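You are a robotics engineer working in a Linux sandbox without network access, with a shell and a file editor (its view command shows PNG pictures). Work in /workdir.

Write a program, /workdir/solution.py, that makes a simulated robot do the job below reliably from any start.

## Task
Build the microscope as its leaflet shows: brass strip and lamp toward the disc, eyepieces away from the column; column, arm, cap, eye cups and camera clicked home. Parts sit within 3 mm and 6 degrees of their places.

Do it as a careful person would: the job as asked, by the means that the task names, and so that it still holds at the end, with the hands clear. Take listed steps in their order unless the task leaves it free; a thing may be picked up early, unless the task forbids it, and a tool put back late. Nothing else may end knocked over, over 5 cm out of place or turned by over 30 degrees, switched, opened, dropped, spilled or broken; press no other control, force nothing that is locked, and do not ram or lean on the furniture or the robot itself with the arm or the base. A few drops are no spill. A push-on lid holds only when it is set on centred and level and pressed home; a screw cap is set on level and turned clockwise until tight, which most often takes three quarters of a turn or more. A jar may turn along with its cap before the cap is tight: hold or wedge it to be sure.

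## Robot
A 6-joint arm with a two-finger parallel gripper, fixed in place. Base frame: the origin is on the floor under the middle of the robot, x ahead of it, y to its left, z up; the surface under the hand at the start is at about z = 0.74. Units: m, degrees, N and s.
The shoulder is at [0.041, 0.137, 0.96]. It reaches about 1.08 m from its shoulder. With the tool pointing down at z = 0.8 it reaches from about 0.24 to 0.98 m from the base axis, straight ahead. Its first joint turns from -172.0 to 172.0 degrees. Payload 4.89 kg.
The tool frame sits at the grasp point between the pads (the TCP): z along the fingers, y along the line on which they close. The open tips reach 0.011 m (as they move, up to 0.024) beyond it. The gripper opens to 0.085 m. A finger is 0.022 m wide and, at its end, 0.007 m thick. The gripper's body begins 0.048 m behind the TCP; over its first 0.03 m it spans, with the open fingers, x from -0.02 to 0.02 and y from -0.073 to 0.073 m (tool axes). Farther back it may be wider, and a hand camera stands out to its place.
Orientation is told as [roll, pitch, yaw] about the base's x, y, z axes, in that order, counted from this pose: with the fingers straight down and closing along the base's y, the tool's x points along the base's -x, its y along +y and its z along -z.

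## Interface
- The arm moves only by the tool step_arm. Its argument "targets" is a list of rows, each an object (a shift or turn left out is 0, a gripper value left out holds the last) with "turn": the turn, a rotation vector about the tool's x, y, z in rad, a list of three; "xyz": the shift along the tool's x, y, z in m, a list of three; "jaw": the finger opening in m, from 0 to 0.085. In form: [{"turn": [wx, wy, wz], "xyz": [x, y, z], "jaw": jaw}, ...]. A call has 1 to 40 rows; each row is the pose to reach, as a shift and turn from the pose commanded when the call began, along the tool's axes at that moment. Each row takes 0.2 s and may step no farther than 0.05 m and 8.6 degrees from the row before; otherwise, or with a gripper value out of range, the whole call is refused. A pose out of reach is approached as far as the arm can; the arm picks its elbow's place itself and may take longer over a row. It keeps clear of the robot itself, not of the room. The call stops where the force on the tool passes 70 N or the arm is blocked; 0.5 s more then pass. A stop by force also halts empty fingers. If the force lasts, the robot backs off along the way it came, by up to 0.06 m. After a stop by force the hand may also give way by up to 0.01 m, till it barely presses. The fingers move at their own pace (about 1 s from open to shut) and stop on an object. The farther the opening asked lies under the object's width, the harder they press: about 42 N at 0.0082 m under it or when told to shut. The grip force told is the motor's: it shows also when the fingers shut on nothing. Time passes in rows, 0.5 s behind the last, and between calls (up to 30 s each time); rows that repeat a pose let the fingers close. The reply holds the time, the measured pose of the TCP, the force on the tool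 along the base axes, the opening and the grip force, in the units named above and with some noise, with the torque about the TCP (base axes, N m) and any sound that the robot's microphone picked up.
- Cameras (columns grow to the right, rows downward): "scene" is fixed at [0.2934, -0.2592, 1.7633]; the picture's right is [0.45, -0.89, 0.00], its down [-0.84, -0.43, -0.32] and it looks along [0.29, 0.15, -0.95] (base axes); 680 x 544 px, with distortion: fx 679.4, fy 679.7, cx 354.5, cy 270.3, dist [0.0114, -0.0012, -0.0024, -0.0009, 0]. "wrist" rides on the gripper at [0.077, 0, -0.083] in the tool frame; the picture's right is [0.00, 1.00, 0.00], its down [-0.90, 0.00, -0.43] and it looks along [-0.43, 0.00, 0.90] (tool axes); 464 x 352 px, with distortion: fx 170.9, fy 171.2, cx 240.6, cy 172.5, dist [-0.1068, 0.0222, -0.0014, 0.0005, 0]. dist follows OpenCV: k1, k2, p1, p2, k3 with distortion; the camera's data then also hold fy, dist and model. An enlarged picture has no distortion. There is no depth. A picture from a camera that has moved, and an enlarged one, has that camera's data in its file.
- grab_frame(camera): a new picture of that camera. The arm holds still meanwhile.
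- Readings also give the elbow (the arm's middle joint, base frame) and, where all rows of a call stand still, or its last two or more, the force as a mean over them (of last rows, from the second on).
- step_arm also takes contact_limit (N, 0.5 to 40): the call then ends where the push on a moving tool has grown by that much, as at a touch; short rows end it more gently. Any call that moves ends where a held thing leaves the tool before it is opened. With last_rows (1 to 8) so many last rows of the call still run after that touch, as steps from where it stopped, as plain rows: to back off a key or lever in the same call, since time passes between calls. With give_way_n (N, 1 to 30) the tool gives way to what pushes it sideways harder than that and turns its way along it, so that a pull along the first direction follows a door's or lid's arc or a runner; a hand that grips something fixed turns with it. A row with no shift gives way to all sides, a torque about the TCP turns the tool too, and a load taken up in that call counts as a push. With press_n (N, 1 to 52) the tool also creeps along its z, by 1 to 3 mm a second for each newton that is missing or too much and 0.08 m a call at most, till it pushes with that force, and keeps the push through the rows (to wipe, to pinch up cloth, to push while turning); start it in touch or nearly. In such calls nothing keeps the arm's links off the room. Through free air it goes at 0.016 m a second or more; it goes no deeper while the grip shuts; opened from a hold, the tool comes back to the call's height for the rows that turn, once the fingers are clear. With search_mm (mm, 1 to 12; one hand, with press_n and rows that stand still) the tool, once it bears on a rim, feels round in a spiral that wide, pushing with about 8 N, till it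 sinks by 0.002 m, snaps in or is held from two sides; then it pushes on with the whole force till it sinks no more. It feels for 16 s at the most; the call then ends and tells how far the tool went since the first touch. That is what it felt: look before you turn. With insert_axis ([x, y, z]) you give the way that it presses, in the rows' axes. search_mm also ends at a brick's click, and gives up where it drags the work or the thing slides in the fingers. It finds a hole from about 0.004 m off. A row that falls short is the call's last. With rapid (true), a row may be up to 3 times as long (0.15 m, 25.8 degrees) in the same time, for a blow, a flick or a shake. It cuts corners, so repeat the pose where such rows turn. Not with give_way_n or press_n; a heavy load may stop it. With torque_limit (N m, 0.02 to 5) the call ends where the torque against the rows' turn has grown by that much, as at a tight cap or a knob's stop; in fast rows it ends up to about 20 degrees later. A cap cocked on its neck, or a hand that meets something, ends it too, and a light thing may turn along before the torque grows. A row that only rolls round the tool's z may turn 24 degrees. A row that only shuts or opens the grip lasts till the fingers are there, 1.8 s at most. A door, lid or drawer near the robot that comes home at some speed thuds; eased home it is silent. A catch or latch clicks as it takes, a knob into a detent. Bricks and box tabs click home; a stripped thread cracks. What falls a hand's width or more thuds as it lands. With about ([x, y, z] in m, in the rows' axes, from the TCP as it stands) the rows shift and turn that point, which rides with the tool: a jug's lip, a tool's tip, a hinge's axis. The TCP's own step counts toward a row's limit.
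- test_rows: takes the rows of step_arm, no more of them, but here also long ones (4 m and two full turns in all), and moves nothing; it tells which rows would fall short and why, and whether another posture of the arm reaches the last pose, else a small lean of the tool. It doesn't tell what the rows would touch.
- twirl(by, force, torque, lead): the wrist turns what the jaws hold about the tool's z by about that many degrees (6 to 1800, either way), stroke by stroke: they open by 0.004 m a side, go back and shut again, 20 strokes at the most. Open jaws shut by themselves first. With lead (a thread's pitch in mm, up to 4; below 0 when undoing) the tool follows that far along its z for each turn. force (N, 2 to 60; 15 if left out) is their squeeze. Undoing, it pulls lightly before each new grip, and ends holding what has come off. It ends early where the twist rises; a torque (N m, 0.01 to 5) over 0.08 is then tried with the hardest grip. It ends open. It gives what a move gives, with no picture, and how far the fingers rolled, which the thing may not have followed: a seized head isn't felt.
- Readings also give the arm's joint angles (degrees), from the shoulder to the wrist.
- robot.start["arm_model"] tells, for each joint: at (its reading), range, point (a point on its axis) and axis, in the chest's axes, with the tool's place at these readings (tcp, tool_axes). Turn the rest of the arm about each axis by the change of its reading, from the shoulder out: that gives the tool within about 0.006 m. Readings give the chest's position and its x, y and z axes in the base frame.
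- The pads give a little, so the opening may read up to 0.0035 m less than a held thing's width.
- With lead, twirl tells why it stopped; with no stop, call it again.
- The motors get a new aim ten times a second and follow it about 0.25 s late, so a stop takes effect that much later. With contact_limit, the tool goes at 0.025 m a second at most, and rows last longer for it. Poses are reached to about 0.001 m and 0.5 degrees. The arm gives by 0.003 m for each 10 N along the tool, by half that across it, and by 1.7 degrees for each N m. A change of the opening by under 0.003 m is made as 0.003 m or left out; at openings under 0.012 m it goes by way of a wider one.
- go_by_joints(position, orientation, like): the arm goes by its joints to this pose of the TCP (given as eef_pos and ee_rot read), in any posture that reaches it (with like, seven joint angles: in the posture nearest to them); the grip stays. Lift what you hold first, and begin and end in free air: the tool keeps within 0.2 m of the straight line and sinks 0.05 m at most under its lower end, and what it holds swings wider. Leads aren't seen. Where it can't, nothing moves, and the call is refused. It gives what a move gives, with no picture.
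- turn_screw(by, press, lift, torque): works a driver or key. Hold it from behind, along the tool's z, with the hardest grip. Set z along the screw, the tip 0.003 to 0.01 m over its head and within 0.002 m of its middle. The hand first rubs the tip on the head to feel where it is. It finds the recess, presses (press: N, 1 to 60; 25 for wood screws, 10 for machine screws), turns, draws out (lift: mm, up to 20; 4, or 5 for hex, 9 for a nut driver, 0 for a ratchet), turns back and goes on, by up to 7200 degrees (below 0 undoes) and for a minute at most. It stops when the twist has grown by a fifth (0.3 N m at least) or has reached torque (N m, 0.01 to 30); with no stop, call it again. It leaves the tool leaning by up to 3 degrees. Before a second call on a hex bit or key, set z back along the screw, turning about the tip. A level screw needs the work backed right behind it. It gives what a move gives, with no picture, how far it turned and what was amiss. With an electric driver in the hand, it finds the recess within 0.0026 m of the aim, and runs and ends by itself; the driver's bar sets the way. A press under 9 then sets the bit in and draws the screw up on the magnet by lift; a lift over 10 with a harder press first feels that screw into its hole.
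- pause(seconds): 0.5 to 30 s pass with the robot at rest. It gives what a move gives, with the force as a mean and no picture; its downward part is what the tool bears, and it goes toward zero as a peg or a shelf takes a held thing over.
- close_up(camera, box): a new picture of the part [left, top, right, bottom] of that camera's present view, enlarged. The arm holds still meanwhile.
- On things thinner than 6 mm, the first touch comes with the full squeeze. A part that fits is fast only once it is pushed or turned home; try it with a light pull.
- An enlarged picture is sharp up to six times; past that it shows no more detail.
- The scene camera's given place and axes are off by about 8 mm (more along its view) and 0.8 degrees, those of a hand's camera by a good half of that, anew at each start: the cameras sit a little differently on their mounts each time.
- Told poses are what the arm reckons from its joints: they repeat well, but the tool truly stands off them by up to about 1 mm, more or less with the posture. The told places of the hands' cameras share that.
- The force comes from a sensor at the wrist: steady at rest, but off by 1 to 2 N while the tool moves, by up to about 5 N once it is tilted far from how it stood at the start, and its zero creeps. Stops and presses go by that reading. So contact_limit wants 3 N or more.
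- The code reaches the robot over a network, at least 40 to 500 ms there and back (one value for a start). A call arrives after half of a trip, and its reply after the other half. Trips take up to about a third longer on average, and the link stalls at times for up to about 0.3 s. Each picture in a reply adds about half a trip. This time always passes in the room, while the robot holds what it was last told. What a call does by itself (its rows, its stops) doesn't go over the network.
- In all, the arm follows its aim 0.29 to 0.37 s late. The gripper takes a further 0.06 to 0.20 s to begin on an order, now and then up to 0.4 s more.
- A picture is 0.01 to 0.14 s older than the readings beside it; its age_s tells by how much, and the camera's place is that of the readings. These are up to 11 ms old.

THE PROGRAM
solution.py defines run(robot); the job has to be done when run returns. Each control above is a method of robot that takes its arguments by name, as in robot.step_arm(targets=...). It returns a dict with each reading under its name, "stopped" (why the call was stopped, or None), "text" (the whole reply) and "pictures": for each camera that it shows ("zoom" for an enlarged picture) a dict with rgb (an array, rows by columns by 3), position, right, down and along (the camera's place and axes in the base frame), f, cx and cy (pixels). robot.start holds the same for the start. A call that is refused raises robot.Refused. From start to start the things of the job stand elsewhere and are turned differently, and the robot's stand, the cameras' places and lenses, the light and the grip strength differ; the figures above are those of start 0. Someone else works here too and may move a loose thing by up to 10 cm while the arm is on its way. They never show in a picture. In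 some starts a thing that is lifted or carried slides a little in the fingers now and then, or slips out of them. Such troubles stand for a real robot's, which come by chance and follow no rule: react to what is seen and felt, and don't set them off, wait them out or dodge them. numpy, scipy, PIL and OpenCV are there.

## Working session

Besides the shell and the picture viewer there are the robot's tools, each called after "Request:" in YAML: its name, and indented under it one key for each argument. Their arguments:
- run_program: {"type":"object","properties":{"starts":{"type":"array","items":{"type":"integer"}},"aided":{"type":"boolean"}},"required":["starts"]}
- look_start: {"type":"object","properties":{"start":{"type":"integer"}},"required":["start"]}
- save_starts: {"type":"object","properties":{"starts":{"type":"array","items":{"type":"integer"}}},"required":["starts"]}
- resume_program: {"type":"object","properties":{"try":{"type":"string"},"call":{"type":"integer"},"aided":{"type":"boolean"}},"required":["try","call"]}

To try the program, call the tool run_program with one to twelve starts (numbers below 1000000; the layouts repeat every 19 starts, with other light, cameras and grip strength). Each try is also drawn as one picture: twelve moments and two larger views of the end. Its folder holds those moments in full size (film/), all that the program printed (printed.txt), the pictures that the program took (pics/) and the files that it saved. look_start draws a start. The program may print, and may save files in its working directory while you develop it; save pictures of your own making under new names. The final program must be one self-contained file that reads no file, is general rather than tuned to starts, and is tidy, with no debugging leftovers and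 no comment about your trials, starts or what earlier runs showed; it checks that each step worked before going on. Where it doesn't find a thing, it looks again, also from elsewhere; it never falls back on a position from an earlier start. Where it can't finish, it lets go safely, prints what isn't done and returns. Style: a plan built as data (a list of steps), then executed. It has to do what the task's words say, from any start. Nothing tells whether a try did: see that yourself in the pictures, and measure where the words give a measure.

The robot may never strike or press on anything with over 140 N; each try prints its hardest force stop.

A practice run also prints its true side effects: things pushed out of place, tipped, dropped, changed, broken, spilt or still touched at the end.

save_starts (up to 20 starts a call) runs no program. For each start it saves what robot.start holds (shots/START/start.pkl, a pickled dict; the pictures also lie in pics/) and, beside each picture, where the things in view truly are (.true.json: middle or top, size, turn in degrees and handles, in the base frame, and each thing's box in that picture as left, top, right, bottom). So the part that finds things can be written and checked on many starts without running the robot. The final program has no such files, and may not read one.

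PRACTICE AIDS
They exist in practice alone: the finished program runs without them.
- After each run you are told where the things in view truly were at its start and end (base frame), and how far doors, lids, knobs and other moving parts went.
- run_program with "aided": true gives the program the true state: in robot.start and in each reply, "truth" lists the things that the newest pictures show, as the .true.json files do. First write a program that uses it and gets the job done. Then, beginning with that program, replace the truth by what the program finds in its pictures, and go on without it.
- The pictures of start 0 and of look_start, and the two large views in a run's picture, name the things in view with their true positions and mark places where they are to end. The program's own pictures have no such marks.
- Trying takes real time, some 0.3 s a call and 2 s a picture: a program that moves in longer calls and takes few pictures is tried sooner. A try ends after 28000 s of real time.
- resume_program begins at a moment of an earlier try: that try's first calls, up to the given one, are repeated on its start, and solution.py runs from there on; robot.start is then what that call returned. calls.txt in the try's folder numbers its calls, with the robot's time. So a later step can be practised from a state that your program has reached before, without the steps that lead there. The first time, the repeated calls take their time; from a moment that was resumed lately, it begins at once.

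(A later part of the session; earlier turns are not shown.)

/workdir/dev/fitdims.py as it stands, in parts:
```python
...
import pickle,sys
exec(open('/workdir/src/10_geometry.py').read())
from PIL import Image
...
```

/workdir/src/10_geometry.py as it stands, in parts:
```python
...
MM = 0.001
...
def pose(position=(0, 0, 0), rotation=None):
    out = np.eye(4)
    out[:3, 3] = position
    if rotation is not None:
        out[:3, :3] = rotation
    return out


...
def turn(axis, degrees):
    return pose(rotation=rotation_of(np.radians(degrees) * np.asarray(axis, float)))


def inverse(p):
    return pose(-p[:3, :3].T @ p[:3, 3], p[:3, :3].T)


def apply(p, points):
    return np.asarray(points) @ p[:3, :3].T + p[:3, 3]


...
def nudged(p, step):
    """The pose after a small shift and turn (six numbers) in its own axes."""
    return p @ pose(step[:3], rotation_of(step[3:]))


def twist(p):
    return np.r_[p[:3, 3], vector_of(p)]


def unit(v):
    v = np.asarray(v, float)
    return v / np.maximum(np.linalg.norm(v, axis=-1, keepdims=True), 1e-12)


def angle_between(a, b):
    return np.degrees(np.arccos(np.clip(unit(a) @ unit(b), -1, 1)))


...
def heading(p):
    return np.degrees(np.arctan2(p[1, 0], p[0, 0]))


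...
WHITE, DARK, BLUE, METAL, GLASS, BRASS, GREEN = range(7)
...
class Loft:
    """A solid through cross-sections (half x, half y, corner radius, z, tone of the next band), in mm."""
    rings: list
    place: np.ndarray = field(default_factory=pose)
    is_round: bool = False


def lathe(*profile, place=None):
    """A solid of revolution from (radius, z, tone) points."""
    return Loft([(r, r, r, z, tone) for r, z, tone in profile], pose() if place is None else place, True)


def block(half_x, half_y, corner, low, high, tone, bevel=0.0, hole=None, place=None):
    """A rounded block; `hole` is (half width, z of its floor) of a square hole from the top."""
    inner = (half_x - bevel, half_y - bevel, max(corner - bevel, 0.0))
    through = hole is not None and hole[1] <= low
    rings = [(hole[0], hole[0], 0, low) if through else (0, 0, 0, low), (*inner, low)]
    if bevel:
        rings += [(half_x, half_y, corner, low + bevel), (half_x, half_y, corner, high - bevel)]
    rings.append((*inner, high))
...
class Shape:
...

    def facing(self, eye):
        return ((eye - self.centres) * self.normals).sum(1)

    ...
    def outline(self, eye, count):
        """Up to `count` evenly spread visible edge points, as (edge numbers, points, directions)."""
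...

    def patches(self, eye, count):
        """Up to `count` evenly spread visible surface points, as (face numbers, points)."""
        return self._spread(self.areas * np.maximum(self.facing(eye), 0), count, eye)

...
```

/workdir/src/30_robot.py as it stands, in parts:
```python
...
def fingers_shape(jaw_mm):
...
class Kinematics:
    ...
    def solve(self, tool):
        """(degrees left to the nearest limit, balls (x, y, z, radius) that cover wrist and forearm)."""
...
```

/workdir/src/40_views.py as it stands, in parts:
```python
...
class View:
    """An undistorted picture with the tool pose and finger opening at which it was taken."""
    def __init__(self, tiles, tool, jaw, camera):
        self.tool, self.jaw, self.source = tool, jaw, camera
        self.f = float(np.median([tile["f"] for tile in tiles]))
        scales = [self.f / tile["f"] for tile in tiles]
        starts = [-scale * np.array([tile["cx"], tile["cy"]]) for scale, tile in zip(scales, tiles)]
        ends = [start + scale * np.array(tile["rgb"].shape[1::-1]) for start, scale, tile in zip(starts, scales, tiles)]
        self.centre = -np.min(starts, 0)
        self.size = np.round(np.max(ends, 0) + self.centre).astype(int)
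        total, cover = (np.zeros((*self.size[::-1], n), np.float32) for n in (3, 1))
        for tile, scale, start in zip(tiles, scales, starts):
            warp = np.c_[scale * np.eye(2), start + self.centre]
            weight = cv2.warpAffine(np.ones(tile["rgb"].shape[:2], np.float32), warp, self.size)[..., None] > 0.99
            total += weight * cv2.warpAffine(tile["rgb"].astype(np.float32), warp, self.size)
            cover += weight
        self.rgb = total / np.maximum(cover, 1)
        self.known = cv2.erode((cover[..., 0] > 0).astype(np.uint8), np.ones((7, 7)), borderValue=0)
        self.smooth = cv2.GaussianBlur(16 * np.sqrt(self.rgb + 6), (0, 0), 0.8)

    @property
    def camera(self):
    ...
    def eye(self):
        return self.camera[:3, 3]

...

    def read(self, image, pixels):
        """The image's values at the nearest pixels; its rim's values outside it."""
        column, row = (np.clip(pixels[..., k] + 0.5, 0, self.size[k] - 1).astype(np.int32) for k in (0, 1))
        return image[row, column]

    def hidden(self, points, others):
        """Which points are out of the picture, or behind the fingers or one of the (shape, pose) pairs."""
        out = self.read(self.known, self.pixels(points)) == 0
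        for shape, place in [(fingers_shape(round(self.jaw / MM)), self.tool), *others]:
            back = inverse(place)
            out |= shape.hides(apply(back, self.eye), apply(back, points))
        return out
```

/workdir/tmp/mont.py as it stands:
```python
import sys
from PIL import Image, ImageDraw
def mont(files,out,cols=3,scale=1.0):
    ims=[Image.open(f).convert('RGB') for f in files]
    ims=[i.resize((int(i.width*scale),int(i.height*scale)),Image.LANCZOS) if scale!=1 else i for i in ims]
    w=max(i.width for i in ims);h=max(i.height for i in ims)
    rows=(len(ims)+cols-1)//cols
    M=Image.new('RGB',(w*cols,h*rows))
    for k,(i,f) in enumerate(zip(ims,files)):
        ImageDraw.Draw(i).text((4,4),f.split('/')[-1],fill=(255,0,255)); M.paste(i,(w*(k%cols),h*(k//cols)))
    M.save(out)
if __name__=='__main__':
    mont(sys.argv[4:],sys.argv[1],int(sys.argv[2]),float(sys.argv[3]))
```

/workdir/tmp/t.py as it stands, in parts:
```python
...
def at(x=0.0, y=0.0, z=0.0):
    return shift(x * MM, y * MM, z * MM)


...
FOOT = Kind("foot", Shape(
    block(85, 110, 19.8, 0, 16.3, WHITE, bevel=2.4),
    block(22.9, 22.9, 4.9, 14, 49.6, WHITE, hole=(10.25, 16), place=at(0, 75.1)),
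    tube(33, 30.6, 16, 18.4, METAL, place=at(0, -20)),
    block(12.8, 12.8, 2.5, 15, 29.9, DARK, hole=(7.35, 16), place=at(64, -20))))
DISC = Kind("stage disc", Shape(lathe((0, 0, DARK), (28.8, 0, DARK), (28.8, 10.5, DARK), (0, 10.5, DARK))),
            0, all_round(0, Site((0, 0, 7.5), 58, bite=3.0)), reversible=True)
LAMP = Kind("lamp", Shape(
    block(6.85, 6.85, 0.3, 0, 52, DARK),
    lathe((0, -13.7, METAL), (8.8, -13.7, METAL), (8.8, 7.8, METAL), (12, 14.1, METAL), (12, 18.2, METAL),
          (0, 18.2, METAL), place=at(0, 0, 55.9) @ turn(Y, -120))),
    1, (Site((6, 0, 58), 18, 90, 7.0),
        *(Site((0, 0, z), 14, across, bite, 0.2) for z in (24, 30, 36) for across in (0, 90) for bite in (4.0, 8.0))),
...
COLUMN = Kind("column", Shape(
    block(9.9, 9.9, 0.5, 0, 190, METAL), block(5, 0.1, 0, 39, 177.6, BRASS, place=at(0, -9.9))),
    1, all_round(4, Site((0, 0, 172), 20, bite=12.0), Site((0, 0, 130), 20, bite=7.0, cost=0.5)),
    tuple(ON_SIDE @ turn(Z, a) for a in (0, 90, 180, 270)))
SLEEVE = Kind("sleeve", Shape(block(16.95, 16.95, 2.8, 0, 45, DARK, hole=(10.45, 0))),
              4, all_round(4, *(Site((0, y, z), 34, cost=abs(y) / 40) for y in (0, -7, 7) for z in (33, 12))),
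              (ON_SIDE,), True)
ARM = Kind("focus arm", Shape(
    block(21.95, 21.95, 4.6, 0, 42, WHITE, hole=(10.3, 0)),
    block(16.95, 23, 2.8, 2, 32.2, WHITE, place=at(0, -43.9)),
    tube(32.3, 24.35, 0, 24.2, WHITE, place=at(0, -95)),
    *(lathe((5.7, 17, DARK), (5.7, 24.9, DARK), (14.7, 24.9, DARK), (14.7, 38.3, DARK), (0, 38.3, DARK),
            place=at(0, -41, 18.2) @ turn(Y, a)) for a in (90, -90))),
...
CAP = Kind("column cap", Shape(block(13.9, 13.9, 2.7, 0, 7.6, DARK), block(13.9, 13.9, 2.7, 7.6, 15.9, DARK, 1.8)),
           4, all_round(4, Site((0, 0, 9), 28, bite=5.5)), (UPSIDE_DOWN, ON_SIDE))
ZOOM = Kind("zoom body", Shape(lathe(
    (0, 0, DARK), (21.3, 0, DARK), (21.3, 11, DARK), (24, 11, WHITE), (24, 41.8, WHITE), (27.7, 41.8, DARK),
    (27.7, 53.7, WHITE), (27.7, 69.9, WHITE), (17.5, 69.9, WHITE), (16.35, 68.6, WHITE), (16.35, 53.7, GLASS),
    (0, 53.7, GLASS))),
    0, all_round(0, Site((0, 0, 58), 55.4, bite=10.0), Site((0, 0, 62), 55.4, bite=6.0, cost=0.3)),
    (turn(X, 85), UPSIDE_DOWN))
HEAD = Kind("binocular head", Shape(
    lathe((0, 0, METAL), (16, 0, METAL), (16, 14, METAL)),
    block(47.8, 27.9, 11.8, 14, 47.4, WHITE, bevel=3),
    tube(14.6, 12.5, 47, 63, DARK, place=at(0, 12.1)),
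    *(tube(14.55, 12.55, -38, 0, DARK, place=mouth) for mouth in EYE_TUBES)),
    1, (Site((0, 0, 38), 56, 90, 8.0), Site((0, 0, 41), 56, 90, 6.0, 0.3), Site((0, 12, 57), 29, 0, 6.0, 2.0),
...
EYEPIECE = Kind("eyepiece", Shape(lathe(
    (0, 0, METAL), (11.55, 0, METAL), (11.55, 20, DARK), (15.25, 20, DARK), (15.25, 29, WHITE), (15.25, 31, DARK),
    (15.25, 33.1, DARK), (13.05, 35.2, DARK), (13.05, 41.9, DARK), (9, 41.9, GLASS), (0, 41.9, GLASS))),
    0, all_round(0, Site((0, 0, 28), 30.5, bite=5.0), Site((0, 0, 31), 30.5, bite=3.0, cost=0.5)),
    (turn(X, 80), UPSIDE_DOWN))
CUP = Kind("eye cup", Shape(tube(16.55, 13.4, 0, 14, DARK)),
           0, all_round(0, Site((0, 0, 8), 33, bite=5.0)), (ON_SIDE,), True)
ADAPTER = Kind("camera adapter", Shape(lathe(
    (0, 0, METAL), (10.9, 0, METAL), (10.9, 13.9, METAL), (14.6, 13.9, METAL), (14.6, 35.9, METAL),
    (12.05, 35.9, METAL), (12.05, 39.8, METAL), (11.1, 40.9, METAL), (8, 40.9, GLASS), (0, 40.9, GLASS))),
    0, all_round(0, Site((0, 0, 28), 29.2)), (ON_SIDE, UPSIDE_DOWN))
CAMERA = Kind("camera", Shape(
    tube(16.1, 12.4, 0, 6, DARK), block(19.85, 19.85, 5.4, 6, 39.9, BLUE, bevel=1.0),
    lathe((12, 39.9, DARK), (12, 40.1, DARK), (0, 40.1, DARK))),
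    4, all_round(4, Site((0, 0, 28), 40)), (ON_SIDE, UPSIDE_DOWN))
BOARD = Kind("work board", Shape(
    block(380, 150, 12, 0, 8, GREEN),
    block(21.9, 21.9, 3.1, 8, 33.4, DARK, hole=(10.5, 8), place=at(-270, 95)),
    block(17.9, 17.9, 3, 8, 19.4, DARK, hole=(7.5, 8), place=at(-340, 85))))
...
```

View /workdir/tmp/a.png

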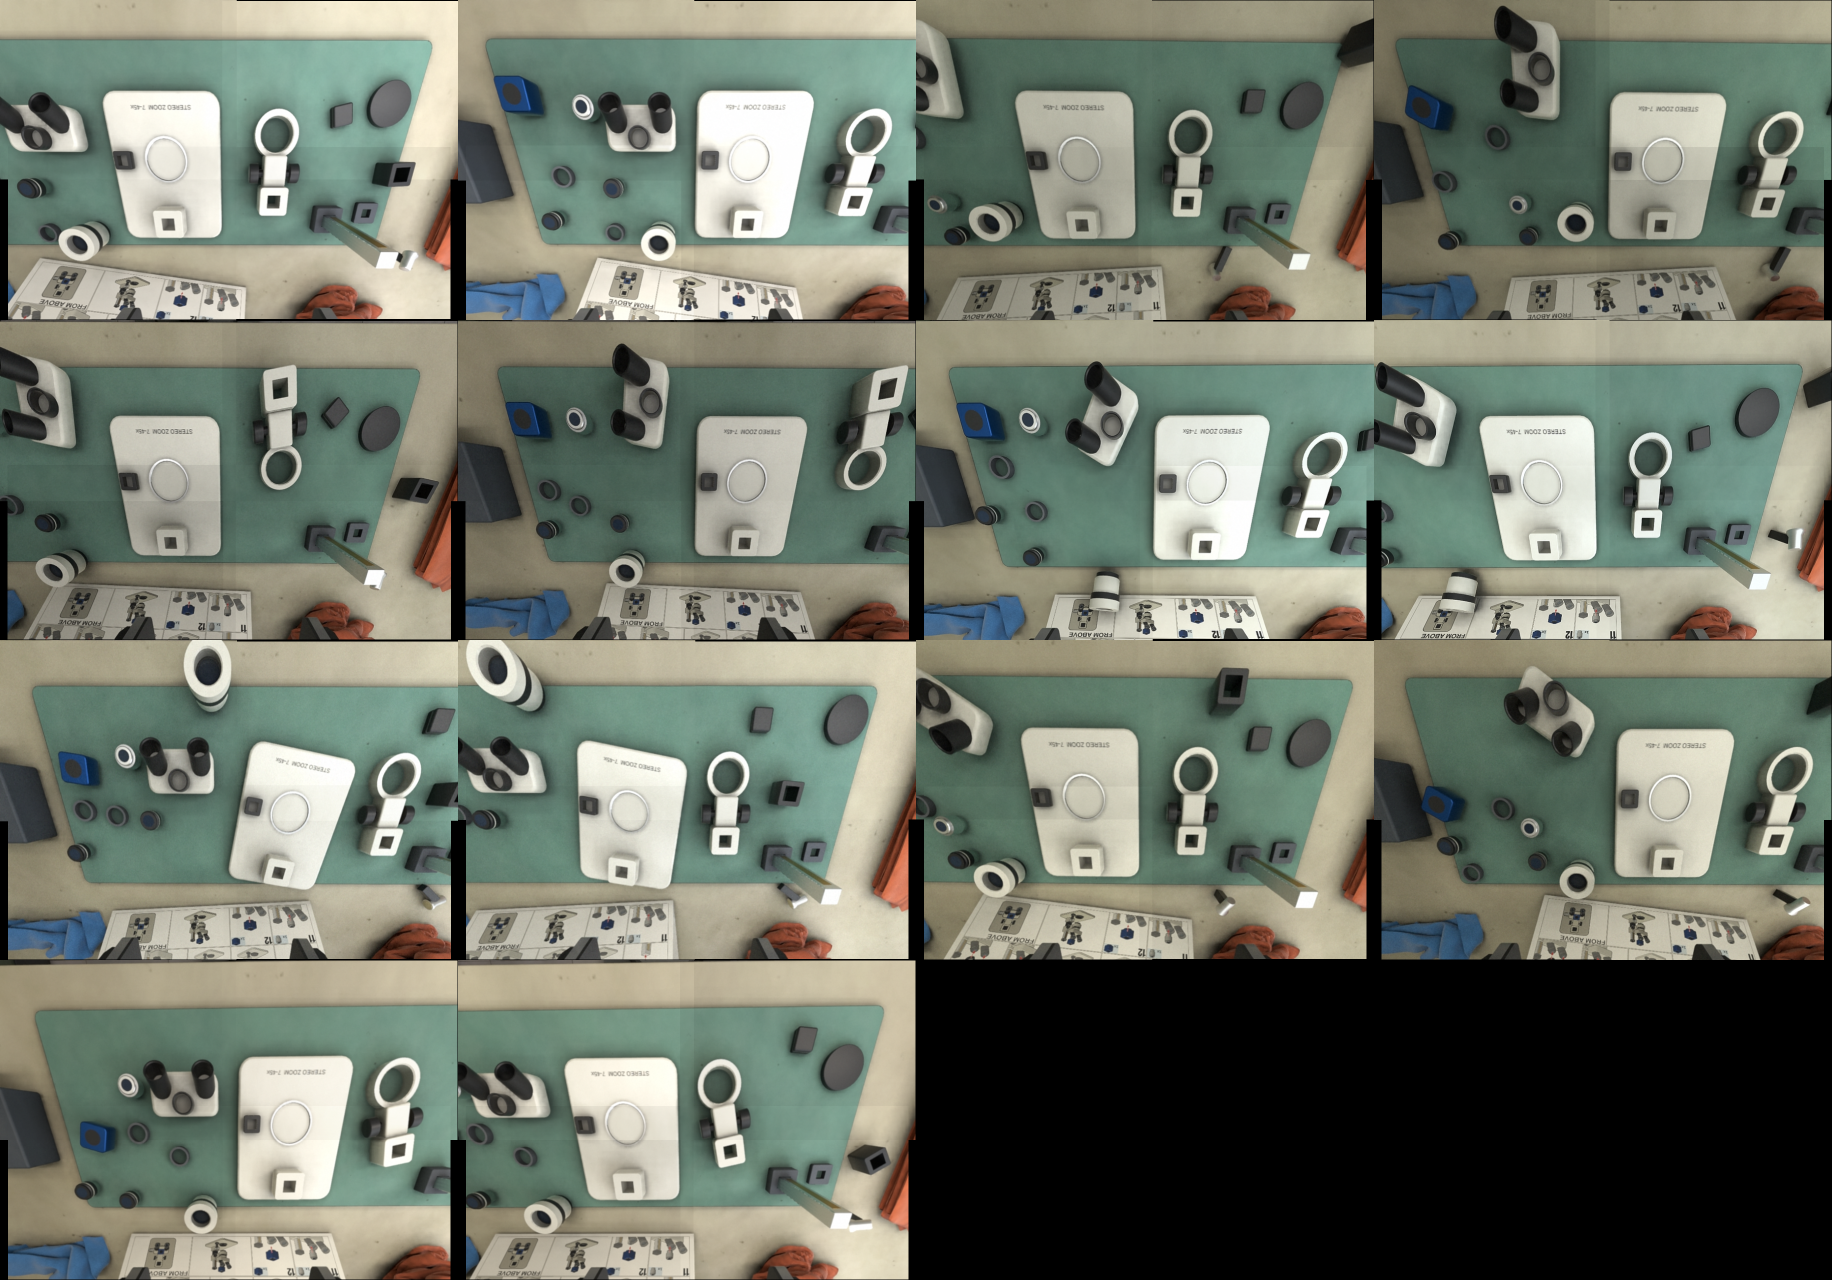

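```bash
cd /workdir && cat > src/50_fit.py <<'E'


# ---------------------------------------------------------------------------
# Fitting a shape to the edges in pictures
# ---------------------------------------------------------------------------

def spread(sideways, along, tilt, spin):
    """How far a pose may be off (mm and degrees) across, along and about the z axis."""
    return np.r_[np.array([sideways, sideways, along]) * MM, np.radians([tilt, tilt, spin])]


MOUNT_SPREAD = spread(5, 7, 1, 1)
POSTURE_SPREAD = 0.25 * MM
POINT_NOISE = 1.2


def edge_peaks(view, pixels, normals, reach):
    """The offsets along the normals at which the picture has edges, and how clear each one is."""
    offsets = np.arange(-reach - 1, reach + 1.01, 0.5)
    lines = pixels[:, None] + offsets[:, None] * normals[:, None]
    along = normals[:, None, ::-1] * (1, -1)
    profile = sum(cv2.remap(view.smooth, (lines + k * along).astype(np.float32), None, cv2.INTER_LINEAR,
                            borderMode=cv2.BORDER_REPLICATE) for k in (-1.5, 0, 1.5)) / 3
    slope = np.sqrt(((profile[:, 2:] - profile[:, :-2]) ** 2).mean(2))
    before, peak, after = slope[:, :-2], slope[:, 1:-1], slope[:, 2:]
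    refined = np.clip(0.25 * (before - after) / np.minimum(before - 2 * peak + after, -1e-6), -0.25, 0.25)
    return offsets[2:-2] + refined, ((peak >= before) & (peak > after)) * peak ** 2 / (peak ** 2 + view.grain ** 2)


class Sighting:
    """A shape's visible edges in one view, with the picture's edges that lie near them."""

    def __init__(self, view, shape, place, others, count, blur):
        edges, points, directions = shape.outline(apply(inverse(place), view.eye), count)
        points, directions = apply(place, points), directions @ place[:3, :3].T
        seen = ~view.hidden(points, others)
        self.view, self.points, self.share = view, points[seen], seen.mean()
        if self.share == 0:
            return
        camera, pixels = view.camera, view.pixels(self.points)
        normals = unit(view.pixels(self.points + 1e-4 * directions[seen]) - pixels)[:, ::-1] * (1, -1)
        depth = apply(inverse(camera), self.points)[:, 2:]
        self.gradient = np.c_[normals * view.f, -((pixels - view.centre) * normals).sum(1)] / depth @ camera[:3, :3].T
        self.blur = max(blur * view.f / depth.mean(), 1.0)
        self.offsets, self.clarity = edge_peaks(view, pixels, normals, int(2.5 * self.blur + 2))
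        self.weights = shape.contrasts(apply(inverse(place), view.eye), edges[seen])

    def jacobian(self, frame):
        """How the edges move along their normals as the shape shifts and turns in that frame."""
        gradient = self.gradient @ frame[:3, :3]
        return np.c_[gradient, np.cross(apply(inverse(frame), self.points), gradient)]

    def match(self, expected):
        """For each point, where the picture's edge seems to be and how sure that is."""
        likely = self.clarity * np.exp(-0.5 * ((self.offsets - expected[:, None]) / self.blur) ** 2)
        total = likely.sum(1)
        return (likely * self.offsets).sum(1) / (total + 1e-9), total / (total + 0.15)

    def support(self):
        return (self.clarity * np.exp(-0.5 * (self.offsets / (1.3 * self.blur)) ** 2)).max(1)


def sightings(views, shape, place, others, count, blur):
    middle = apply(place, shape.middle)
    near = [view for view in views if view.may_show(middle, shape.radius)]
    return [s for s in (Sighting(view, shape, place, others, count, blur) for view in near) if s.share > 0.12]


def fit(shape, guess, doubt, views, others=(), blurs=(2, 1, 0.5, 0.25, 0), axes=None, count=220, calibrate=False):
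    """The pose near `guess` that lays the shape's edges on those of the views. `doubt` is the guess's
    spread in `axes` (the base's if left out); with `calibrate` the camera's mount is corrected too."""
    frame = pose(apply(guess, shape.middle), None if axes is None else axes[:3, :3])
    place, camera = guess, views[0].source
    doubts = np.r_[doubt, MOUNT_SPREAD if calibrate else np.full(6, 1e-9), np.full(3 * len(views), POSTURE_SPREAD)]
    state = np.zeros(len(doubts))
    for blur in blurs:
        seen = sightings(views, shape, place, others, count, blur * MM)
        if not seen:
            break
        pivot = pose(apply(place, shape.middle), frame[:3, :3])
        jacobians = []
        for s in seen:
            jacobian = np.zeros((len(s.points), len(doubts)))
            jacobian[:, :6], jacobian[:, 6:12] = s.jacobian(pivot), -s.jacobian(s.view.camera)
            first = 12 + 3 * views.index(s.view)
            jacobian[:, first:first + 3] = s.gradient * (len(seen) > 1)
            jacobians.append(jacobian * doubts)
        step = np.r_[np.zeros(12), state[12:]]
        state[12:] = 0
        for _ in range(5):
            information, pull = np.eye(len(doubts)), -state
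            for s, jacobian in zip(seen, jacobians):
                target, sureness = s.match(jacobian @ step)
                weighted = jacobian.T * (sureness * s.weights / (POINT_NOISE * s.blur) ** 2)
                information, pull = information + weighted @ jacobian, pull + weighted @ target
            step = np.linalg.solve(information, pull)
        state += step
        place = nudged(pivot, (step * doubts)[:6]) @ inverse(pivot) @ place
        if calibrate:
            camera.mount = nudged(camera.mount, (step * doubts)[6:12])
    return place


def support(shape, place, views, others=(), blur=0.3):
    """The share of the shape's visible edges that the views show; 0 where it is out of sight."""
    seen = sightings(views, shape, place, others, 200, blur * MM)
    return sum(s.support() @ s.weights for s in seen) / (sum(s.weights.sum() for s in seen) + 1e-9)
E
python3 - <<'E'
import re
p='/workdir/src/10_geometry.py';s=open(p).read()
s=s.replace('''    def patches(self, eye, count):''','''    def contrasts(self, eye, edges):
        """How surely these edges show: those between two faces of one tone may not."""
        sides = self.sides[edges]
        plain = (self.facing(eye)[sides] > 0).all(1) & (self.tones[sides[:, 0]] == self.tones[sides[:, 1]])
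        return np.where(plain, 0.4, 1.0)

    def patches(self, eye, count):''')
open(p,'w').write(s)
p='/workdir/src/40_views.py';s=open(p).read()
s=s.replace('''            total += weight * cv2.warpAffine(tile["rgb"].astype(np.float32), warp, self.size)
            cover += weight
''','''            piece = weight * cv2.warpAffine(tile["rgb"].astype(np.float32), warp, self.size)
            shared = (weight & (cover > 0))[..., 0] & (piece.max(2) < 245)
            if shared.sum() > 100:
                piece *= (total[shared] / cover[shared]).sum(0) / piece[shared].sum(0)
            total += piece
            cover += weight
''')
s=s.replace('''(0, 0), 0.8)
''','''(0, 0), 0.8)
        self.grain = 3.0
''')
s=s.replace('''    def read(self, image''','''    def may_show(self, centre, radius):
        depth = apply(inverse(self.camera), centre)[2]
        pixel, reach = self.pixels(centre), self.f * radius / max(depth, 1e-3)
        return depth > 0 and (pixel > -reach).all() and (pixel < self.size + reach).all()

    def read(self, image''')
open(p,'w').write(s)
E
cat > dev/off.py <<'E'
"""offline helpers (development only)"""
import glob,pickle,json,sys,time,os
os.environ.setdefault('OMP_NUM_THREADS','1');os.environ.setdefault('OPENBLAS_NUM_THREADS','1')
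for _f in sorted(glob.glob('/workdir/src/[0-6]*.py')): exec(compile(open(_f).read(),_f,'exec'))
from PIL import Image
np.set_printoptions(precision=2,suppress=True,linewidth=170)
class Cam: pass
def load(s,run='007'):
    m,vs=pickle.load(open(f'/workdir/runs/{run}_start{s}/views.pkl','rb'))
    c=Cam();c.told_mount=m;c.mount=m.copy();out=[]
    for tag,rgb,known,f,centre,tool,jaw,j in vs:
        v=View([dict(rgb=rgb,f=f,cx=centre[0],cy=centre[1])],tool,jaw,c);v.known=known;v.tag=tag;out.append(v)
    return c,out
NAMES={'microscope foot':FOOT,'black stage disc':DISC,'spot lamp':LAMP,'black spacer sleeve':SLEEVE,'zoom body':ZOOM,'binocular head':HEAD,'eyepiece':EYEPIECE,'silver camera adapter':ADAPTER,'square column':COLUMN,'focus arm':ARM,'column cap':CAP,'grey eye cup':CUP,'blue camera':CAMERA}
def truth(s):
    t=json.load(open(glob.glob(f'/workdir/shots/{s%19}/pics/*scene*.true.json')[0]))['things']
    return [(NAMES[x['name']],x) for x in t if x['name'] in NAMES]
def tpose(k,x):
    R=turn(Z,x['yaw']);return pose(np.array(x['centre'])-R[:3,:3]@k.shape.middle)@R
def overlay(v,items,sc=1,n=400,gamma=.8):
    im=cv2.resize((255*(np.clip(v.rgb,0,255)/255.)**gamma).astype(np.uint8),None,fx=sc,fy=sc,interpolation=cv2.INTER_CUBIC)
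    for i,(S,T) in enumerate(items):
        e,P,D=S.outline(apply(inverse(T),v.eye),n)
        for u in (v.pixels(apply(T,P))+.5)*sc-.5:
            x,y=np.round(u).astype(int)
            if 0<=y<im.shape[0] and 0<=x<im.shape[1]: im[y,x]=[(255,0,0),(255,255,0),(0,255,255),(255,0,255)][i%4]
    return im
def save(ims,out='/workdir/tmp/a.png',cols=4):
    h=max(i.shape[0] for i in ims);w=max(i.shape[1] for i in ims);M=np.zeros((h*((len(ims)+cols-1)//cols),w*min(cols,len(ims)),3),np.uint8)
    for k,i in enumerate(ims):M[h*(k//cols):h*(k//cols)+i.shape[0],w*(k%cols):w*(k%cols)+i.shape[1]]=i
    Image.fromarray(M).save(out)
E
cat > tmp/c1.py <<'E'
exec(open('/workdir/dev/off.py').read())
cols={}
for s in (0,1,2,6,9,12,14,18):
    c,vs=load(s);tr=truth(s);T0=tpose(*tr[0]);t0=time.time()
    T=fit(FOOT.shape,T0,spread(5,1,.1,3),vs,blurs=(12,8,5,3,2,1,.5,0,0),count=400,calibrate=True)
    d=twist(inverse(c.told_mount)@c.mount)
    print(s,'mount',d[:3]*1000,np.degrees(d[3:]),'foot',(T[:3,3]-T0[:3,3])*1000,round(heading(T),2),'sup',np.array([support(FOOT.shape,T,[v]) for v in vs]),round(time.time()-t0,1))
    items=[(k.shape,tpose(k,x)) for k,x in tr];out=[]
    for i,(k,x) in enumerate(tr):
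        if x['tilt']>3: continue
        oth=items[:i]+items[i+1:]
        P=fit(k.shape,items[i][1],spread(3,3,5,5),vs[:4],oth)
        out.append(f"{k.name[:6]} {(apply(P,k.shape.middle)-x['centre'])*1000} t{angle_between(P[:3,2],Z):.1f} s{support(k.shape,P,vs[:4],oth):.2f}")
        for v in vs[:4]:
            g=v.rgb[(v.rgb[...,1]>1.15*v.rgb[...,0])&(v.rgb[...,1]>1.02*v.rgb[...,2])];g=np.median(g,0)
            f,pp=k.shape.patches(apply(inverse(P),v.eye),60);pp=apply(P,pp);ok=~v.hidden(pp,oth)
            for t,col in zip(k.shape.tones[f][ok],v.read(v.rgb,v.pixels(pp[ok]))): cols.setdefault((t,k.name),[]).append(np.log((col+4)/(g+4)))
    if s in(0,1):print('\n'.join(out))
for key in sorted(cols):
    a=np.array(cols[key]);F=np.c_[a.mean(1),a[:,0]-a[:,1],a[:,2]-a[:,1]]
    print(key,len(a),*np.percentile(F,(10,50,90),axis=0).T)
E
python3 tmp/c1.py
```

```text
0 mount [2.75 0.07 3.  ] [-0.33  0.04 -0.18] foot [ 0.18  0.1  -0.02] -90.0 sup [0.72 0.81 0.77 0.66 0.76 0.78 0.82] 0.3
foot [0.1  0.18 0.21] t0.2 s0.75
stage  [ 0.15 -0.02  1.13] t0.7 s0.86
lamp [0.4  0.58 0.16] t0.9 s0.82
sleeve [ 0.52  1.48 -1.67] t2.0 s0.76
zoom b [0.18 0.12 0.07] t0.1 s0.85
binocu [-0.75  0.14  0.14] t0.2 s0.74
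eyepie [0.41 1.08 0.59] t2.6 s0.73
eyepie [ 0.63  0.06 -0.44] t1.2 s0.70
camera [-0.27  0.48 -0.23] t1.2 s0.79
column [ 0.12 -0.32 -0.49] t0.4 s0.68
focus  [-0.42  0.1   0.52] t0.2 s0.83
column [0.19 0.04 0.56] t3.4 s0.81
eye cu [ 0.05 -0.01 -0.01] t0.2 s0.73
eye cu [ 0.42 -0.31 -1.07] t2.5 s0.78
camera [-1.37 -0.7  -1.77] t4.1 s0.77
1 mount [ 2.45 -1.06  2.49] [-0.41  0.54 -0.12] foot [-0.27 -0.22  0.08] -89.98 sup [0.75 0.8  0.85 0.63 0.82 0.76 0.78] 0.3
foot [-0.29 -0.23  0.14] t0.1 s0.77
stage  [-0.33 -0.04  1.19] t0.8 s0.81
zoom b [-0.23 -0.26  0.18] t0.1 s0.83
binocu [-0.78 -1.32  0.  ] t0.4 s0.70
eyepie [ 0.07 -0.06  0.37] t1.2 s0.65
eyepie [ 0.21 -0.62 -0.03] t0.9 s0.68
camera [-0.47 -0.31  0.31] t0.9 s0.69
column [-0.32 -0.43 -0.74] t0.5 s0.62
focus  [-0.91 -0.08  0.17] t0.3 s0.80
column [ 0.01 -0.24  1.6 ] t4.7 s0.78
eye cu [-0.55 -0.08  0.61] t2.6 s0.75
eye cu [-0.19 -0.73  0.02] t0.2 s0.71
camera [-1.08 -1.37 -1.11] t3.1 s0.75
2 mount [  1.37   1.95 -16.63] [-0.55 -0.02 -0.23] foot [-0.5  -0.59  0.08] -90.05 sup [0.82 0.82 0.86 0.67 0.86 0.8  0.83] 0.3
6 mount [ 3.13 -1.11 -0.42] [ 0.07 -0.33  0.01] foot [ 0.32 -0.49 -0.47] -90.03 sup [0.71 0.84 0.85 0.8  0.84 0.8  0.84] 0.3
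9 mount [  7.42   3.   -10.27] [-0.21  0.31 -0.48] foot [-1.54  0.51  0.26] -99.63 sup [0.53 0.81 0.77 0.66 0.8  0.74 0.79] 0.3
12 mount [-1.93  2.21  4.64] [-0.13  0.06 -0.31] foot [-0.48  0.45 -0.04] -89.98 sup [0.77 0.78 0.84 0.66 0.82 0.74 0.78] 0.3
14 mount [-7.45  4.75 -5.52] [-0.63  0.06  0.49] foot [ 0.04  0.13 -0.71] -89.94 sup [0.79 0.84 0.85 0.67 0.82 0.79 0.82] 0.3
18 mount [ 0.38 -0.32 -3.92] [ 0.08 -0.31  0.24] foot [-0.02 -0.05  0.11] -89.96 sup [0.56 0.77 0.75 0.74 0.8  0.74 0.77] 0.3
(np.int64(0), 'binocular head') 558 [-0.2   0.3   0.64] [0.23 0.26 0.27] [0.03 0.05 0.07]
(np.int64(0), 'eyepiece') 55 [-0.62 -0.27  0.1 ] [0.09 0.19 0.23] [-0.    0.05  0.07]
(np.int64(0), 'focus arm') 1107 [-0.38  0.63  0.81] [0.2  0.25 0.27] [-0.02  0.06  0.09]
(np.int64(0), 'foot') 1564 [0.28 0.63 0.86] [0.24 0.26 0.27] [0.04 0.06 0.08]
(np.int64(0), 'zoom body') 665 [-0.24  0.56  0.78] [0.18 0.26 0.27] [-0.01  0.04  0.06]
(np.int64(1), 'binocular head') 373 [-1.56 -0.88 -0.4 ] [0.17 0.25 0.28] [0.01 0.06 0.11]
(np.int64(1), 'camera') 150 [-0.8  -0.61 -0.42] [0.22 0.25 0.27] [0.06 0.1  0.14]
(np.int64(1), 'column cap') 550 [-0.97 -0.33 -0.15] [0.06 0.25 0.27] [0.03 0.1  0.13]
(np.int64(1), 'eye cup') 2291 [-0.96 -0.29 -0.09] [0.14 0.2  0.23] [0.08 0.12 0.15]
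(np.int64(1), 'eyepiece') 1308 [-1.24 -0.72 -0.31] [0.03 0.21 0.25] [-0.02  0.07  0.13]
(np.int64(1), 'focus arm') 207 [-1.34 -0.75 -0.28] [0.06 0.23 0.26] [0.01 0.09 0.14]
(np.int64(1), 'foot') 26 [-0.63 -0.34 -0.12] [0.24 0.25 0.27] [0.09 0.11 0.13]
(np.int64(1), 'lamp') 134 [-1.23 -1.03 -0.52] [0.23 0.29 0.32] [-0.08 -0.04  0.02]
(np.int64(1), 'sleeve') 810 [-1.68 -0.71 -0.29] [-0.    0.24  0.3 ] [-0.08  0.04  0.13]
(np.int64(1), 'stage disc') 960 [-0.38 -0.27 -0.18] [0.23 0.25 0.27] [0.09 0.11 0.13]
(np.int64(1), 'zoom body') 106 [-1.36 -0.91 -0.26] [-0.03  0.09  0.25] [-0.09 -0.02  0.04]
(np.int64(2), 'camera') 360 [-1.25 -0.66 -0.24] [-0.71 -0.49 -0.19] [0.37 0.64 0.71]
(np.int64(3), 'camera adapter') 758 [-0.46  0.46  0.92] [-0.04  0.23  0.26] [-0.01  0.08  0.13]
(np.int64(3), 'column') 898 [-0.79 -0.29  0.7 ] [0.03 0.14 0.25] [-0.36  0.01  0.11]
(np.int64(3), 'eyepiece') 210 [-0.73 -0.56 -0.42] [-0.07 -0.03  0.01] [-0.03 -0.01  0.02]
(np.int64(3), 'foot') 32 [0.33 0.54 0.88] [0.24 0.25 0.26] [0.06 0.09 0.11]
(np.int64(3), 'lamp') 304 [-0.06  0.28  0.74] [0.21 0.25 0.31] [-0.02  0.06  0.12]
(np.int64(4), 'camera adapter') 226 [-0.79 -0.62  0.69] [0.03 0.1  0.25] [0.13 0.28 0.35]
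(np.int64(4), 'eyepiece') 506 [-0.81 -0.7  -0.6 ] [-0.01  0.04  0.09] [0.28 0.32 0.36]
(np.int64(4), 'zoom body') 172 [-1.21 -0.93 -0.29] [0.1  0.17 0.24] [0.1  0.19 0.28]
(np.int64(5), 'column') 155 [-0.88 -0.73 -0.48] [0.13 0.19 0.22] [-0.45 -0.34 -0.2 ]
```

```bash
cd /workdir && python3 - <<'E'
p='/workdir/src/10_geometry.py';s=open(p).read()
s=s.replace('''    def facing(self, eye):''','''    def clearance(self, points):
        """The distance of points (in its frame) from the shape, holes filled; below 0 inside it."""
        nearest = np.full(len(points), np.inf)
        for loft in self.lofts:
            local = apply(inverse(loft.place), points)[:, None] / MM
            half_x, half_y, corner, low, high = loft.slabs.T
            x, y = np.abs(local[..., 0]) - half_x + corner, np.abs(local[..., 1]) - half_y + corner
            side = np.hypot(np.maximum(x, 0), np.maximum(y, 0)) + np.minimum(np.maximum(x, y), 0) - corner
            end = np.maximum(low - local[..., 2], local[..., 2] - high)
            distance = np.hypot(np.maximum(side, 0), np.maximum(end, 0)) + np.minimum(np.maximum(side, end), 0)
            nearest = np.minimum(nearest, distance.min(1) * MM)
        return nearest

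    def facing(self, eye):''')
s=s.replace('''    is_round: bool = False

''','''    is_round: bool = False

    @functools.cached_property
    def slabs(self):
        """Rounded boxes (half x, half y, corner radius, low z, high z) that enclose the solid."""
        slabs = []
        for a, b in zip(self.rings, self.rings[1:]):
            section = list(max(a, b)[:3])
            if b[3] > a[3] and slabs and slabs[-1][:3] == section:
                slabs[-1][4] = b[3]
            elif b[3] > a[3]:
                slabs.append([*section, a[3], b[3]])
        return np.array(slabs, float)

''')
open(p,'w').write(s)
E
cat > src/55_search.py <<'E'


# ---------------------------------------------------------------------------
# Searching pictures for a shape
# ---------------------------------------------------------------------------

DIRECTIONS = 8


def ramp(values, low, high):
    return np.clip((values - low) / (high - low), 0, 1)


def greenish(rgb):
    return (rgb[..., 1] > 1.13 * rgb[..., 0] + 2) & (rgb[..., 1] > 0.98 * rgb[..., 2]) & (rgb[..., 1] < 1.35 * rgb[..., 2])


def colours(view):
    """(lightness, redness, blueness) of each pixel, as logarithms relative to the board's green."""
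    rgb = cv2.GaussianBlur(view.rgb, (0, 0), 0.8)
    board = greenish(rgb) & (view.known > 0)
    if board.mean() > 0.03:
        view.source.green = np.median(rgb[board], axis=0)
    ratio = np.log((rgb + 4) / (view.source.green + 4))
    return ratio.mean(2), ratio[..., 0] - ratio[..., 1], ratio[..., 2] - ratio[..., 1]


def tone_maps(view):
    """How well each pixel suits each tone."""
    light, red, blue = colours(view)
    grey = ramp(red, 0.05, 0.15) * ramp(red, 0.55, 0.4)
    dark = ramp(light, 0.15, -0.05) * ramp(blue - red, 0.6, 0.4) * ramp(red, 0.6, 0.45)
    maps = {WHITE: grey * ramp(light, -0.6, -0.1) * (0.5 + 0.5 * ramp(blue - red, -0.36, -0.27)),
            DARK: dark * np.maximum(np.maximum(grey, ramp(light, -0.7, -1.1)), ramp(blue, 0.1, 0.2)),
            BLUE: ramp(blue - red, 0.3, 0.7),
            METAL: 0.7 * ramp(red, 0.55, 0.4) * ramp(blue - red, 0.6, 0.4),
            GLASS: 0.5 + 0.5 * ramp(blue - red, -0.1, 0.1) * ramp(blue, 0.1, 0.2),
            BRASS: ramp(blue, -0.05, -0.2) * ramp(light, 0.4, 0.0),
            GREEN: ramp(red, 0.17, 0.08) * ramp(blue, 0.2, 0.1)}
    return [maps[tone] for tone in sorted(maps)]


def edge_maps(view, reach):
    """For each direction, how near each pixel is to a clear edge that runs that way."""
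    dx, dy = (cv2.Sobel(view.smooth, cv2.CV_32F, *order) / 8 for order in ((1, 0), (0, 1)))
    across = np.arctan2(2 * (dx * dy).mean(2), (dx * dx - dy * dy).mean(2)) / 2
    square = (dx * dx + dy * dy).mean(2)
    clarity = square / (square + view.grain ** 2) * view.known
    disc = cv2.getStructuringElement(cv2.MORPH_ELLIPSE, (2 * int(reach * 0.7) + 1,) * 2)
    suits = (clarity * np.sin(across - k * np.pi / DIRECTIONS) ** 16 for k in range(DIRECTIONS))
    return [cv2.GaussianBlur(cv2.dilate(suit.astype(np.float32), disc), (0, 0), reach / 2) for suit in suits]


def silhouette(view, things):
    mask = np.zeros(view.known.shape, np.uint8)
    for shape, place in things:
        points = apply(place, shape.points)
        front = (apply(inverse(view.camera), points)[:, 2] > 0.01)[shape.quads].all(1)
        front &= shape.facing(apply(inverse(place), view.eye)) > 0
        for quad in np.round(view.pixels(points)[shape.quads[front]]).astype(np.int32):
            cv2.fillConvexPoly(mask, quad, 1)
    return mask > 0


@functools.lru_cache(None)
def aspect(shape, direction):
    """Edge points with their directions, and surface points with their tones, as seen from a direction."""
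    eye = shape.middle + 0.4 * unit(direction)
    _, points, directions = shape.outline(eye, 56)
    faces, patches = shape.patches(eye, 28)
    return points, directions, patches, shape.tones[faces]


class Evidence:
    """A view's edge and tone maps, stacked into one picture, with the known things blanked."""

    def __init__(self, view, reach):
        self.view = view
        self.maps = np.array(edge_maps(view, reach) + tone_maps(view), np.float32)
        self.blank([(fingers_shape(round(view.jaw / MM)), view.tool)])

    def blank(self, things):
        self.maps[:, silhouette(self.view, things) | (self.view.known == 0)] = 0.35

    def scores(self, shape, rotation, middles):
        """How well the shape, turned so, suits each of some neighbouring places; NaN out of the picture."""
        view, camera, centre = self.view, self.view.camera, middles.mean(0)
        pixels = view.pixels(middles)
        inside = ((pixels > 10) & (pixels < view.size - 10)).all(1)
        out = np.full(len(middles), np.nan)
        if not inside.any():
            return out
        direction = tuple(np.round(4 * unit(view.eye - centre) @ rotation))
        points, directions, patches, tones = aspect(shape, direction)
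        offsets = (np.r_[points, patches] - shape.middle) @ rotation.T
        along = offsets[:len(points)] + centre
        along = view.pixels(along + 1e-4 * directions @ rotation.T) - view.pixels(along)
        layers = np.r_[np.round(np.arctan2(along[:, 1], along[:, 0]) * DIRECTIONS / np.pi) % DIRECTIONS, DIRECTIONS + tones]
        local, offsets = apply(inverse(camera), middles[inside]).astype(np.float32), (offsets @ camera[:3, :3]).astype(np.float32)
        scale = np.float32(view.f) / (local[:, 2:] + offsets[:, 2])
        columns = (local[:, :1] + offsets[:, 0]) * scale + np.float32(view.centre[0])
        rows = np.clip((local[:, 1:2] + offsets[:, 1]) * scale + np.float32(view.centre[1]), 0, int(view.size[1]) - 1)
        values = cv2.remap(self.maps.reshape(-1, view.size[0]), columns, rows + (layers * view.size[1]).astype(np.float32),
                           cv2.INTER_NEAREST, borderMode=cv2.BORDER_REPLICATE)
        out[inside] = values[:, :len(points)].mean(1) * values[:, len(points):].mean(1)
        return out


def search(shape, evidence, spots, turns, keep):
    """The likeliest poses of a shape that rests, in one of the turns, on one of the spots."""
    keys = np.floor(spots[:, :2] / 0.12) @ (1000, 1)
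    cells = [np.flatnonzero(keys == key) for key in np.unique(keys)]
    table = np.zeros((len(turns), len(spots)))
    heights = [-((shape.points - shape.middle) @ turned[2, :3]).min() for turned in turns]
    for row, turned, height in zip(table, turns, heights):
        for cell in cells:
            scores = np.array([e.scores(shape, turned[:3, :3], spots[cell] + height * Z) for e in evidence])
            row[cell] = np.nansum(scores, 0) / (np.isfinite(scores).sum(0) + 0.3)
    found = []
    for _ in range(keep):
        k, spot = np.unravel_index(table.argmax(), table.shape)
        if table[k, spot] <= 0:
            break
        found.append(pose(spots[spot] + heights[k] * Z) @ turns[k] @ pose(-shape.middle))
        near = np.linalg.norm(spots - spots[spot], axis=1) < 0.6 * shape.radius
        alike = np.array([np.trace(turned[:3, :3].T @ turns[k][:3, :3]) > 2.4 for turned in turns])
        table[np.ix_(alike, near)] = 0
        table[:, near] *= 0.85
    return found


def likeness(shape, place, evidence, others):
    """How well edges and tones bear out a pose, from 0 to 1."""
    tones = []
    for e in evidence:
        faces, points = shape.patches(apply(inverse(place), e.view.eye), 60)
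        seen = ~e.view.hidden(apply(place, points), others)
        column, row = np.round(e.view.pixels(apply(place, points[seen]))).astype(int).T
        tones += list(e.maps[DIRECTIONS + shape.tones[faces[seen]], row, column])
    return support(shape, place, [e.view for e in evidence], others), sum(tones) / (len(tones) + 3)
E
cat > tmp/c2.py <<'E'
exec(open('/workdir/dev/off.py').read())
for s in map(int,sys.argv[1:]):
    c,vs=load(s);tr=truth(s);T0=tpose(*tr[0]);t0=time.time()
    T=fit(FOOT.shape,T0,spread(5,1,.1,3),vs,blurs=(12,8,5,3,2,1,.5,0,0),count=400,calibrate=True)
    col=np.array([x['centre'] for k,x in tr if k is COLUMN][0]);B=pose((col[0]-.095,col[1]-.27,.74))@turn(Z,-90)
    B=fit(BOARD.shape,B,spread(5,.3,.05,2),vs[:4],[(FOOT.shape,T)],count=600)
    ev=[Evidence(v,3) for v in vs[:4]]
    known=[(FOOT.shape,T),(COLUMN.shape,B@at(-270,95,8))]
    for e in ev:e.blank(known)
    print('start',s,'ev',round(time.time()-t0,1))
    g=np.mgrid[-.52:.52:.004,-.25:.27:.004].reshape(2,-1).T
    on=(np.abs(g)<(.38,.15)).all(1);spots=apply(B,np.c_[g,on*.008])
    for k in (HEAD,ARM,ZOOM,CAMERA,DISC,SLEEVE,CAP,LAMP,ADAPTER,EYEPIECE,CUP):
        t0=time.time();step=float(np.clip(np.degrees(.005/k.shape.radius),8,15))
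        n=1 if k.sides==0 else int(360/k.sides/step)
        turns=[turn(Z,a*360/max(k.sides,1)/n) for a in range(n)]
        X_=[x for kk,x in tr if kk is k]
        if X_[0]['tilt']>30: turns=[turn(Z,a)@r for r in (k.rests+((turn(X,48),) if k is ZOOM else ())) for a in range(0,360,15)]
        C=search(k.shape,ev,spots,turns,6);t1=time.time();res=[]
        for P in C:
            P=fit(k.shape,P,spread(4,4,8,8),vs[:4],known,blurs=(3,2,1.2,.6,0),count=120)
            d=min(np.linalg.norm(apply(P,k.shape.middle)-x['centre']) for x in X_)
            res.append((likeness(k.shape,P,ev,known),d,P))
        print(f'{k.name[:8]:8s} {t1-t0:.1f}+{time.time()-t1:.1f}s t{X_[0]["tilt"]}',' | '.join(f"{a:.2f},{b:.2f} {d*1000:.0f}mm t{angle_between(P[:3,2],Z):.0f}" for (a,b),d,P in res))
        res.sort(key=lambda r:-r[0][0]*r[0][1])
        for r in res[:len(X_)]:
            known.append((k.shape,r[2]))
            for e in ev:e.blank(known[-1:])
E
python3 tmp/c2.py 14 1
```

```text
start 14 ev 2.3
binocula 3.7+0.2s t0 0.76,0.86 1mm t0 | 0.35,0.62 355mm t4 | 0.38,0.52 269mm t4 | 0.36,0.65 285mm t5 | 0.37,0.58 263mm t2 | 0.31,0.58 294mm t14
focus ar 4.3+0.2s t0 0.83,0.86 1mm t0 | 0.34,0.81 506mm t1 | 0.35,0.77 464mm t4 | 0.37,0.70 412mm t5 | 0.30,0.80 313mm t2 | 0.31,0.76 367mm t2
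zoom bod 7.3+0.2s t47 0.79,0.97 1mm t48 | 0.39,0.64 102mm t58 | 0.45,0.66 75mm t50 | 0.39,0.75 401mm t47 | 0.34,0.67 206mm t54 | 0.36,0.63 167mm t57
camera   0.8+0.2s t0 0.79,0.87 2mm t1 | 0.78,0.91 2mm t1 | 0.43,0.62 365mm t15 | 0.31,0.56 382mm t10 | 0.26,0.61 348mm t14 | 0.58,0.39 499mm t2
stage di 0.1+0.2s t0 0.85,0.95 0mm t1 | 0.28,0.97 779mm t2 | 0.28,0.98 771mm t6 | 0.29,0.89 121mm t6 | 0.39,0.67 182mm t16 | 0.30,0.71 277mm t4
sleeve   0.9+0.2s t0 0.83,0.97 1mm t0 | 0.46,0.83 88mm t10 | 0.51,0.45 674mm t6 | 0.42,0.59 567mm t1 | 0.44,0.68 155mm t6 | 0.46,0.79 563mm t8
column c 0.6+0.2s t0 0.81,0.89 1mm t5 | 0.70,0.73 177mm t9 | 0.57,0.86 619mm t2 | 0.28,0.95 681mm t16 | 0.42,0.84 251mm t11 | 0.45,0.78 564mm t11
lamp     9.8+0.2s t88 0.81,0.86 1mm t88 | 0.67,0.83 5mm t85 | 0.53,0.85 22mm t94 | 0.54,0.67 466mm t93 | 0.62,0.87 4mm t89 | 0.43,0.76 352mm t74
camera a 0.2+0.2s t0 0.78,0.68 1mm t5 | 0.64,0.75 155mm t6 | 0.63,0.75 157mm t7 | 0.54,0.70 272mm t5 | 0.47,0.65 288mm t7 | 0.53,0.63 228mm t13
eyepiece 0.1+0.2s t0 0.71,0.86 1mm t1 | 0.69,0.87 0mm t1 | 0.48,0.67 123mm t4 | 0.49,0.58 131mm t6 | 0.44,0.61 601mm t11 | 0.48,0.67 186mm t5
eye cup  0.1+0.2s t0 0.74,0.96 1mm t0 | 0.79,0.96 2mm t1 | 0.44,0.63 585mm t14 | 0.52,0.56 186mm t11 | 0.25,0.97 111mm t20 | 0.34,0.82 602mm t17
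start 1 ev 2.3
binocula 3.8+0.2s t0 0.71,0.92 1mm t0 | 0.29,0.72 309mm t4 | 0.30,0.65 360mm t2 | 0.30,0.59 387mm t6 | 0.34,0.56 430mm t0 | 0.31,0.64 362mm t9
focus ar 4.4+0.3s t0 0.81,0.87 1mm t0 | 0.28,0.76 239mm t6 | 0.26,0.84 456mm t5 | 0.29,0.82 335mm t3 | 0.28,0.80 284mm t5 | 0.31,0.73 405mm t9
zoom bod 0.1+0.2s t0 0.83,0.83 0mm t0 | 0.35,0.78 373mm t7 | 0.34,0.69 174mm t6 | 0.39,0.69 166mm t4 | 0.31,0.78 357mm t6 | 0.34,0.67 150mm t4
camera   0.9+0.2s t0 0.75,0.91 2mm t3 | 0.70,0.87 2mm t6 | 0.27,0.52 354mm t7 | 0.29,0.59 355mm t11 | 0.25,0.63 365mm t3 | 0.53,0.36 524mm t1
stage di 0.1+0.2s t0 0.81,0.97 1mm t1 | 0.27,0.97 778mm t3 | 0.31,0.89 99mm t9 | 0.29,0.97 775mm t1 | 0.39,0.67 182mm t15 | 0.34,0.57 166mm t11
sleeve   1.0+0.2s t18 0.72,0.96 1mm t16 | 0.44,0.78 232mm t9 | 0.45,0.78 233mm t9 | 0.47,0.70 269mm t7 | 0.38,0.39 724mm t14 | 0.28,0.97 844mm t2
column c 0.5+0.2s t0 0.79,0.91 1mm t5 | 0.64,0.68 176mm t8 | 0.55,0.90 662mm t7 | 0.44,0.80 529mm t9 | 0.27,0.95 682mm t24 | 0.37,0.76 194mm t13
lamp     10.4+0.2s t75 0.73,0.84 1mm t77 | 0.52,0.84 21mm t101 | 0.49,0.60 467mm t78 | 0.34,0.63 375mm t77 | 0.36,0.57 319mm t71 | 0.44,0.72 109mm t69
camera a 0.1+0.3s t0 0.68,0.74 1mm t1 | 0.65,0.74 149mm t8 | 0.59,0.75 56mm t7 | 0.51,0.71 172mm t6 | 0.48,0.66 213mm t2 | 0.43,0.66 187mm t7
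eyepiece 0.1+0.2s t0 0.68,0.90 1mm t1 | 0.65,0.87 1mm t2 | 0.45,0.59 132mm t11 | 0.45,0.67 115mm t8 | 0.48,0.63 99mm t7 | 0.48,0.54 167mm t2
eye cup  0.2+0.3s t0 0.71,0.95 1mm t0 | 0.75,0.94 1mm t3 | 0.45,0.60 603mm t14 | 0.20,0.97 95mm t17 | 0.26,0.97 63mm t16 | 0.47,0.57 252mm t14
```

```bash
cd /workdir && python3 tmp/mont.py tmp/a.png 2 1.4 shots/14/pics/000_scene.png shots/12/pics/000_scene.png shots/14/pics/000_wrist.png shots/12/pics/000_wrist.png; ls shots/14/pics; grep -h -i -A0 "leaflet\|instruction" -r shots/*/pics/*.true.json | head -c 300; python3 - <<'E'
import json,glob
names={}
for f in glob.glob('/workdir/shots/*/pics/*.true.json'):
    for x in json.load(open(f))['things']: names.setdefault(x['name'],x)
for n,x in list(names.items())[13:]: print(x)
E
```

```text
000_scene.json
000_scene.png
000_scene.true.json
000_wrist.json
000_wrist.png
000_wrist.true.json
{'name': 'green work board', 'centre': [0.536, -0.13, 0.757], 'size': [0.76, 0.3, 0.034], 'yaw': -90.0, 'tilt': 0, 'foot_top_z': [0.74, 0.774], 'box': [141, 150, 460, 247]}
{'name': 'folded orange t-shirt', 'centre': [0.659, 0.586, 0.769], 'size': [0.286, 0.372, 0.02], 'yaw': -89.0, 'tilt': 0, 'foot_top_z': [0.76, 0.779], 'box': [273, 113, 391, 230]}
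{'name': 'address label', 'centre': [0.499, -0.5, 0.815], 'size': [0.06, 0.09, 0.0], 'yaw': -90.0, 'tilt': 0, 'foot_top_z': [0.814, 0.816], 'box': [110, 154, 142, 188]}
```

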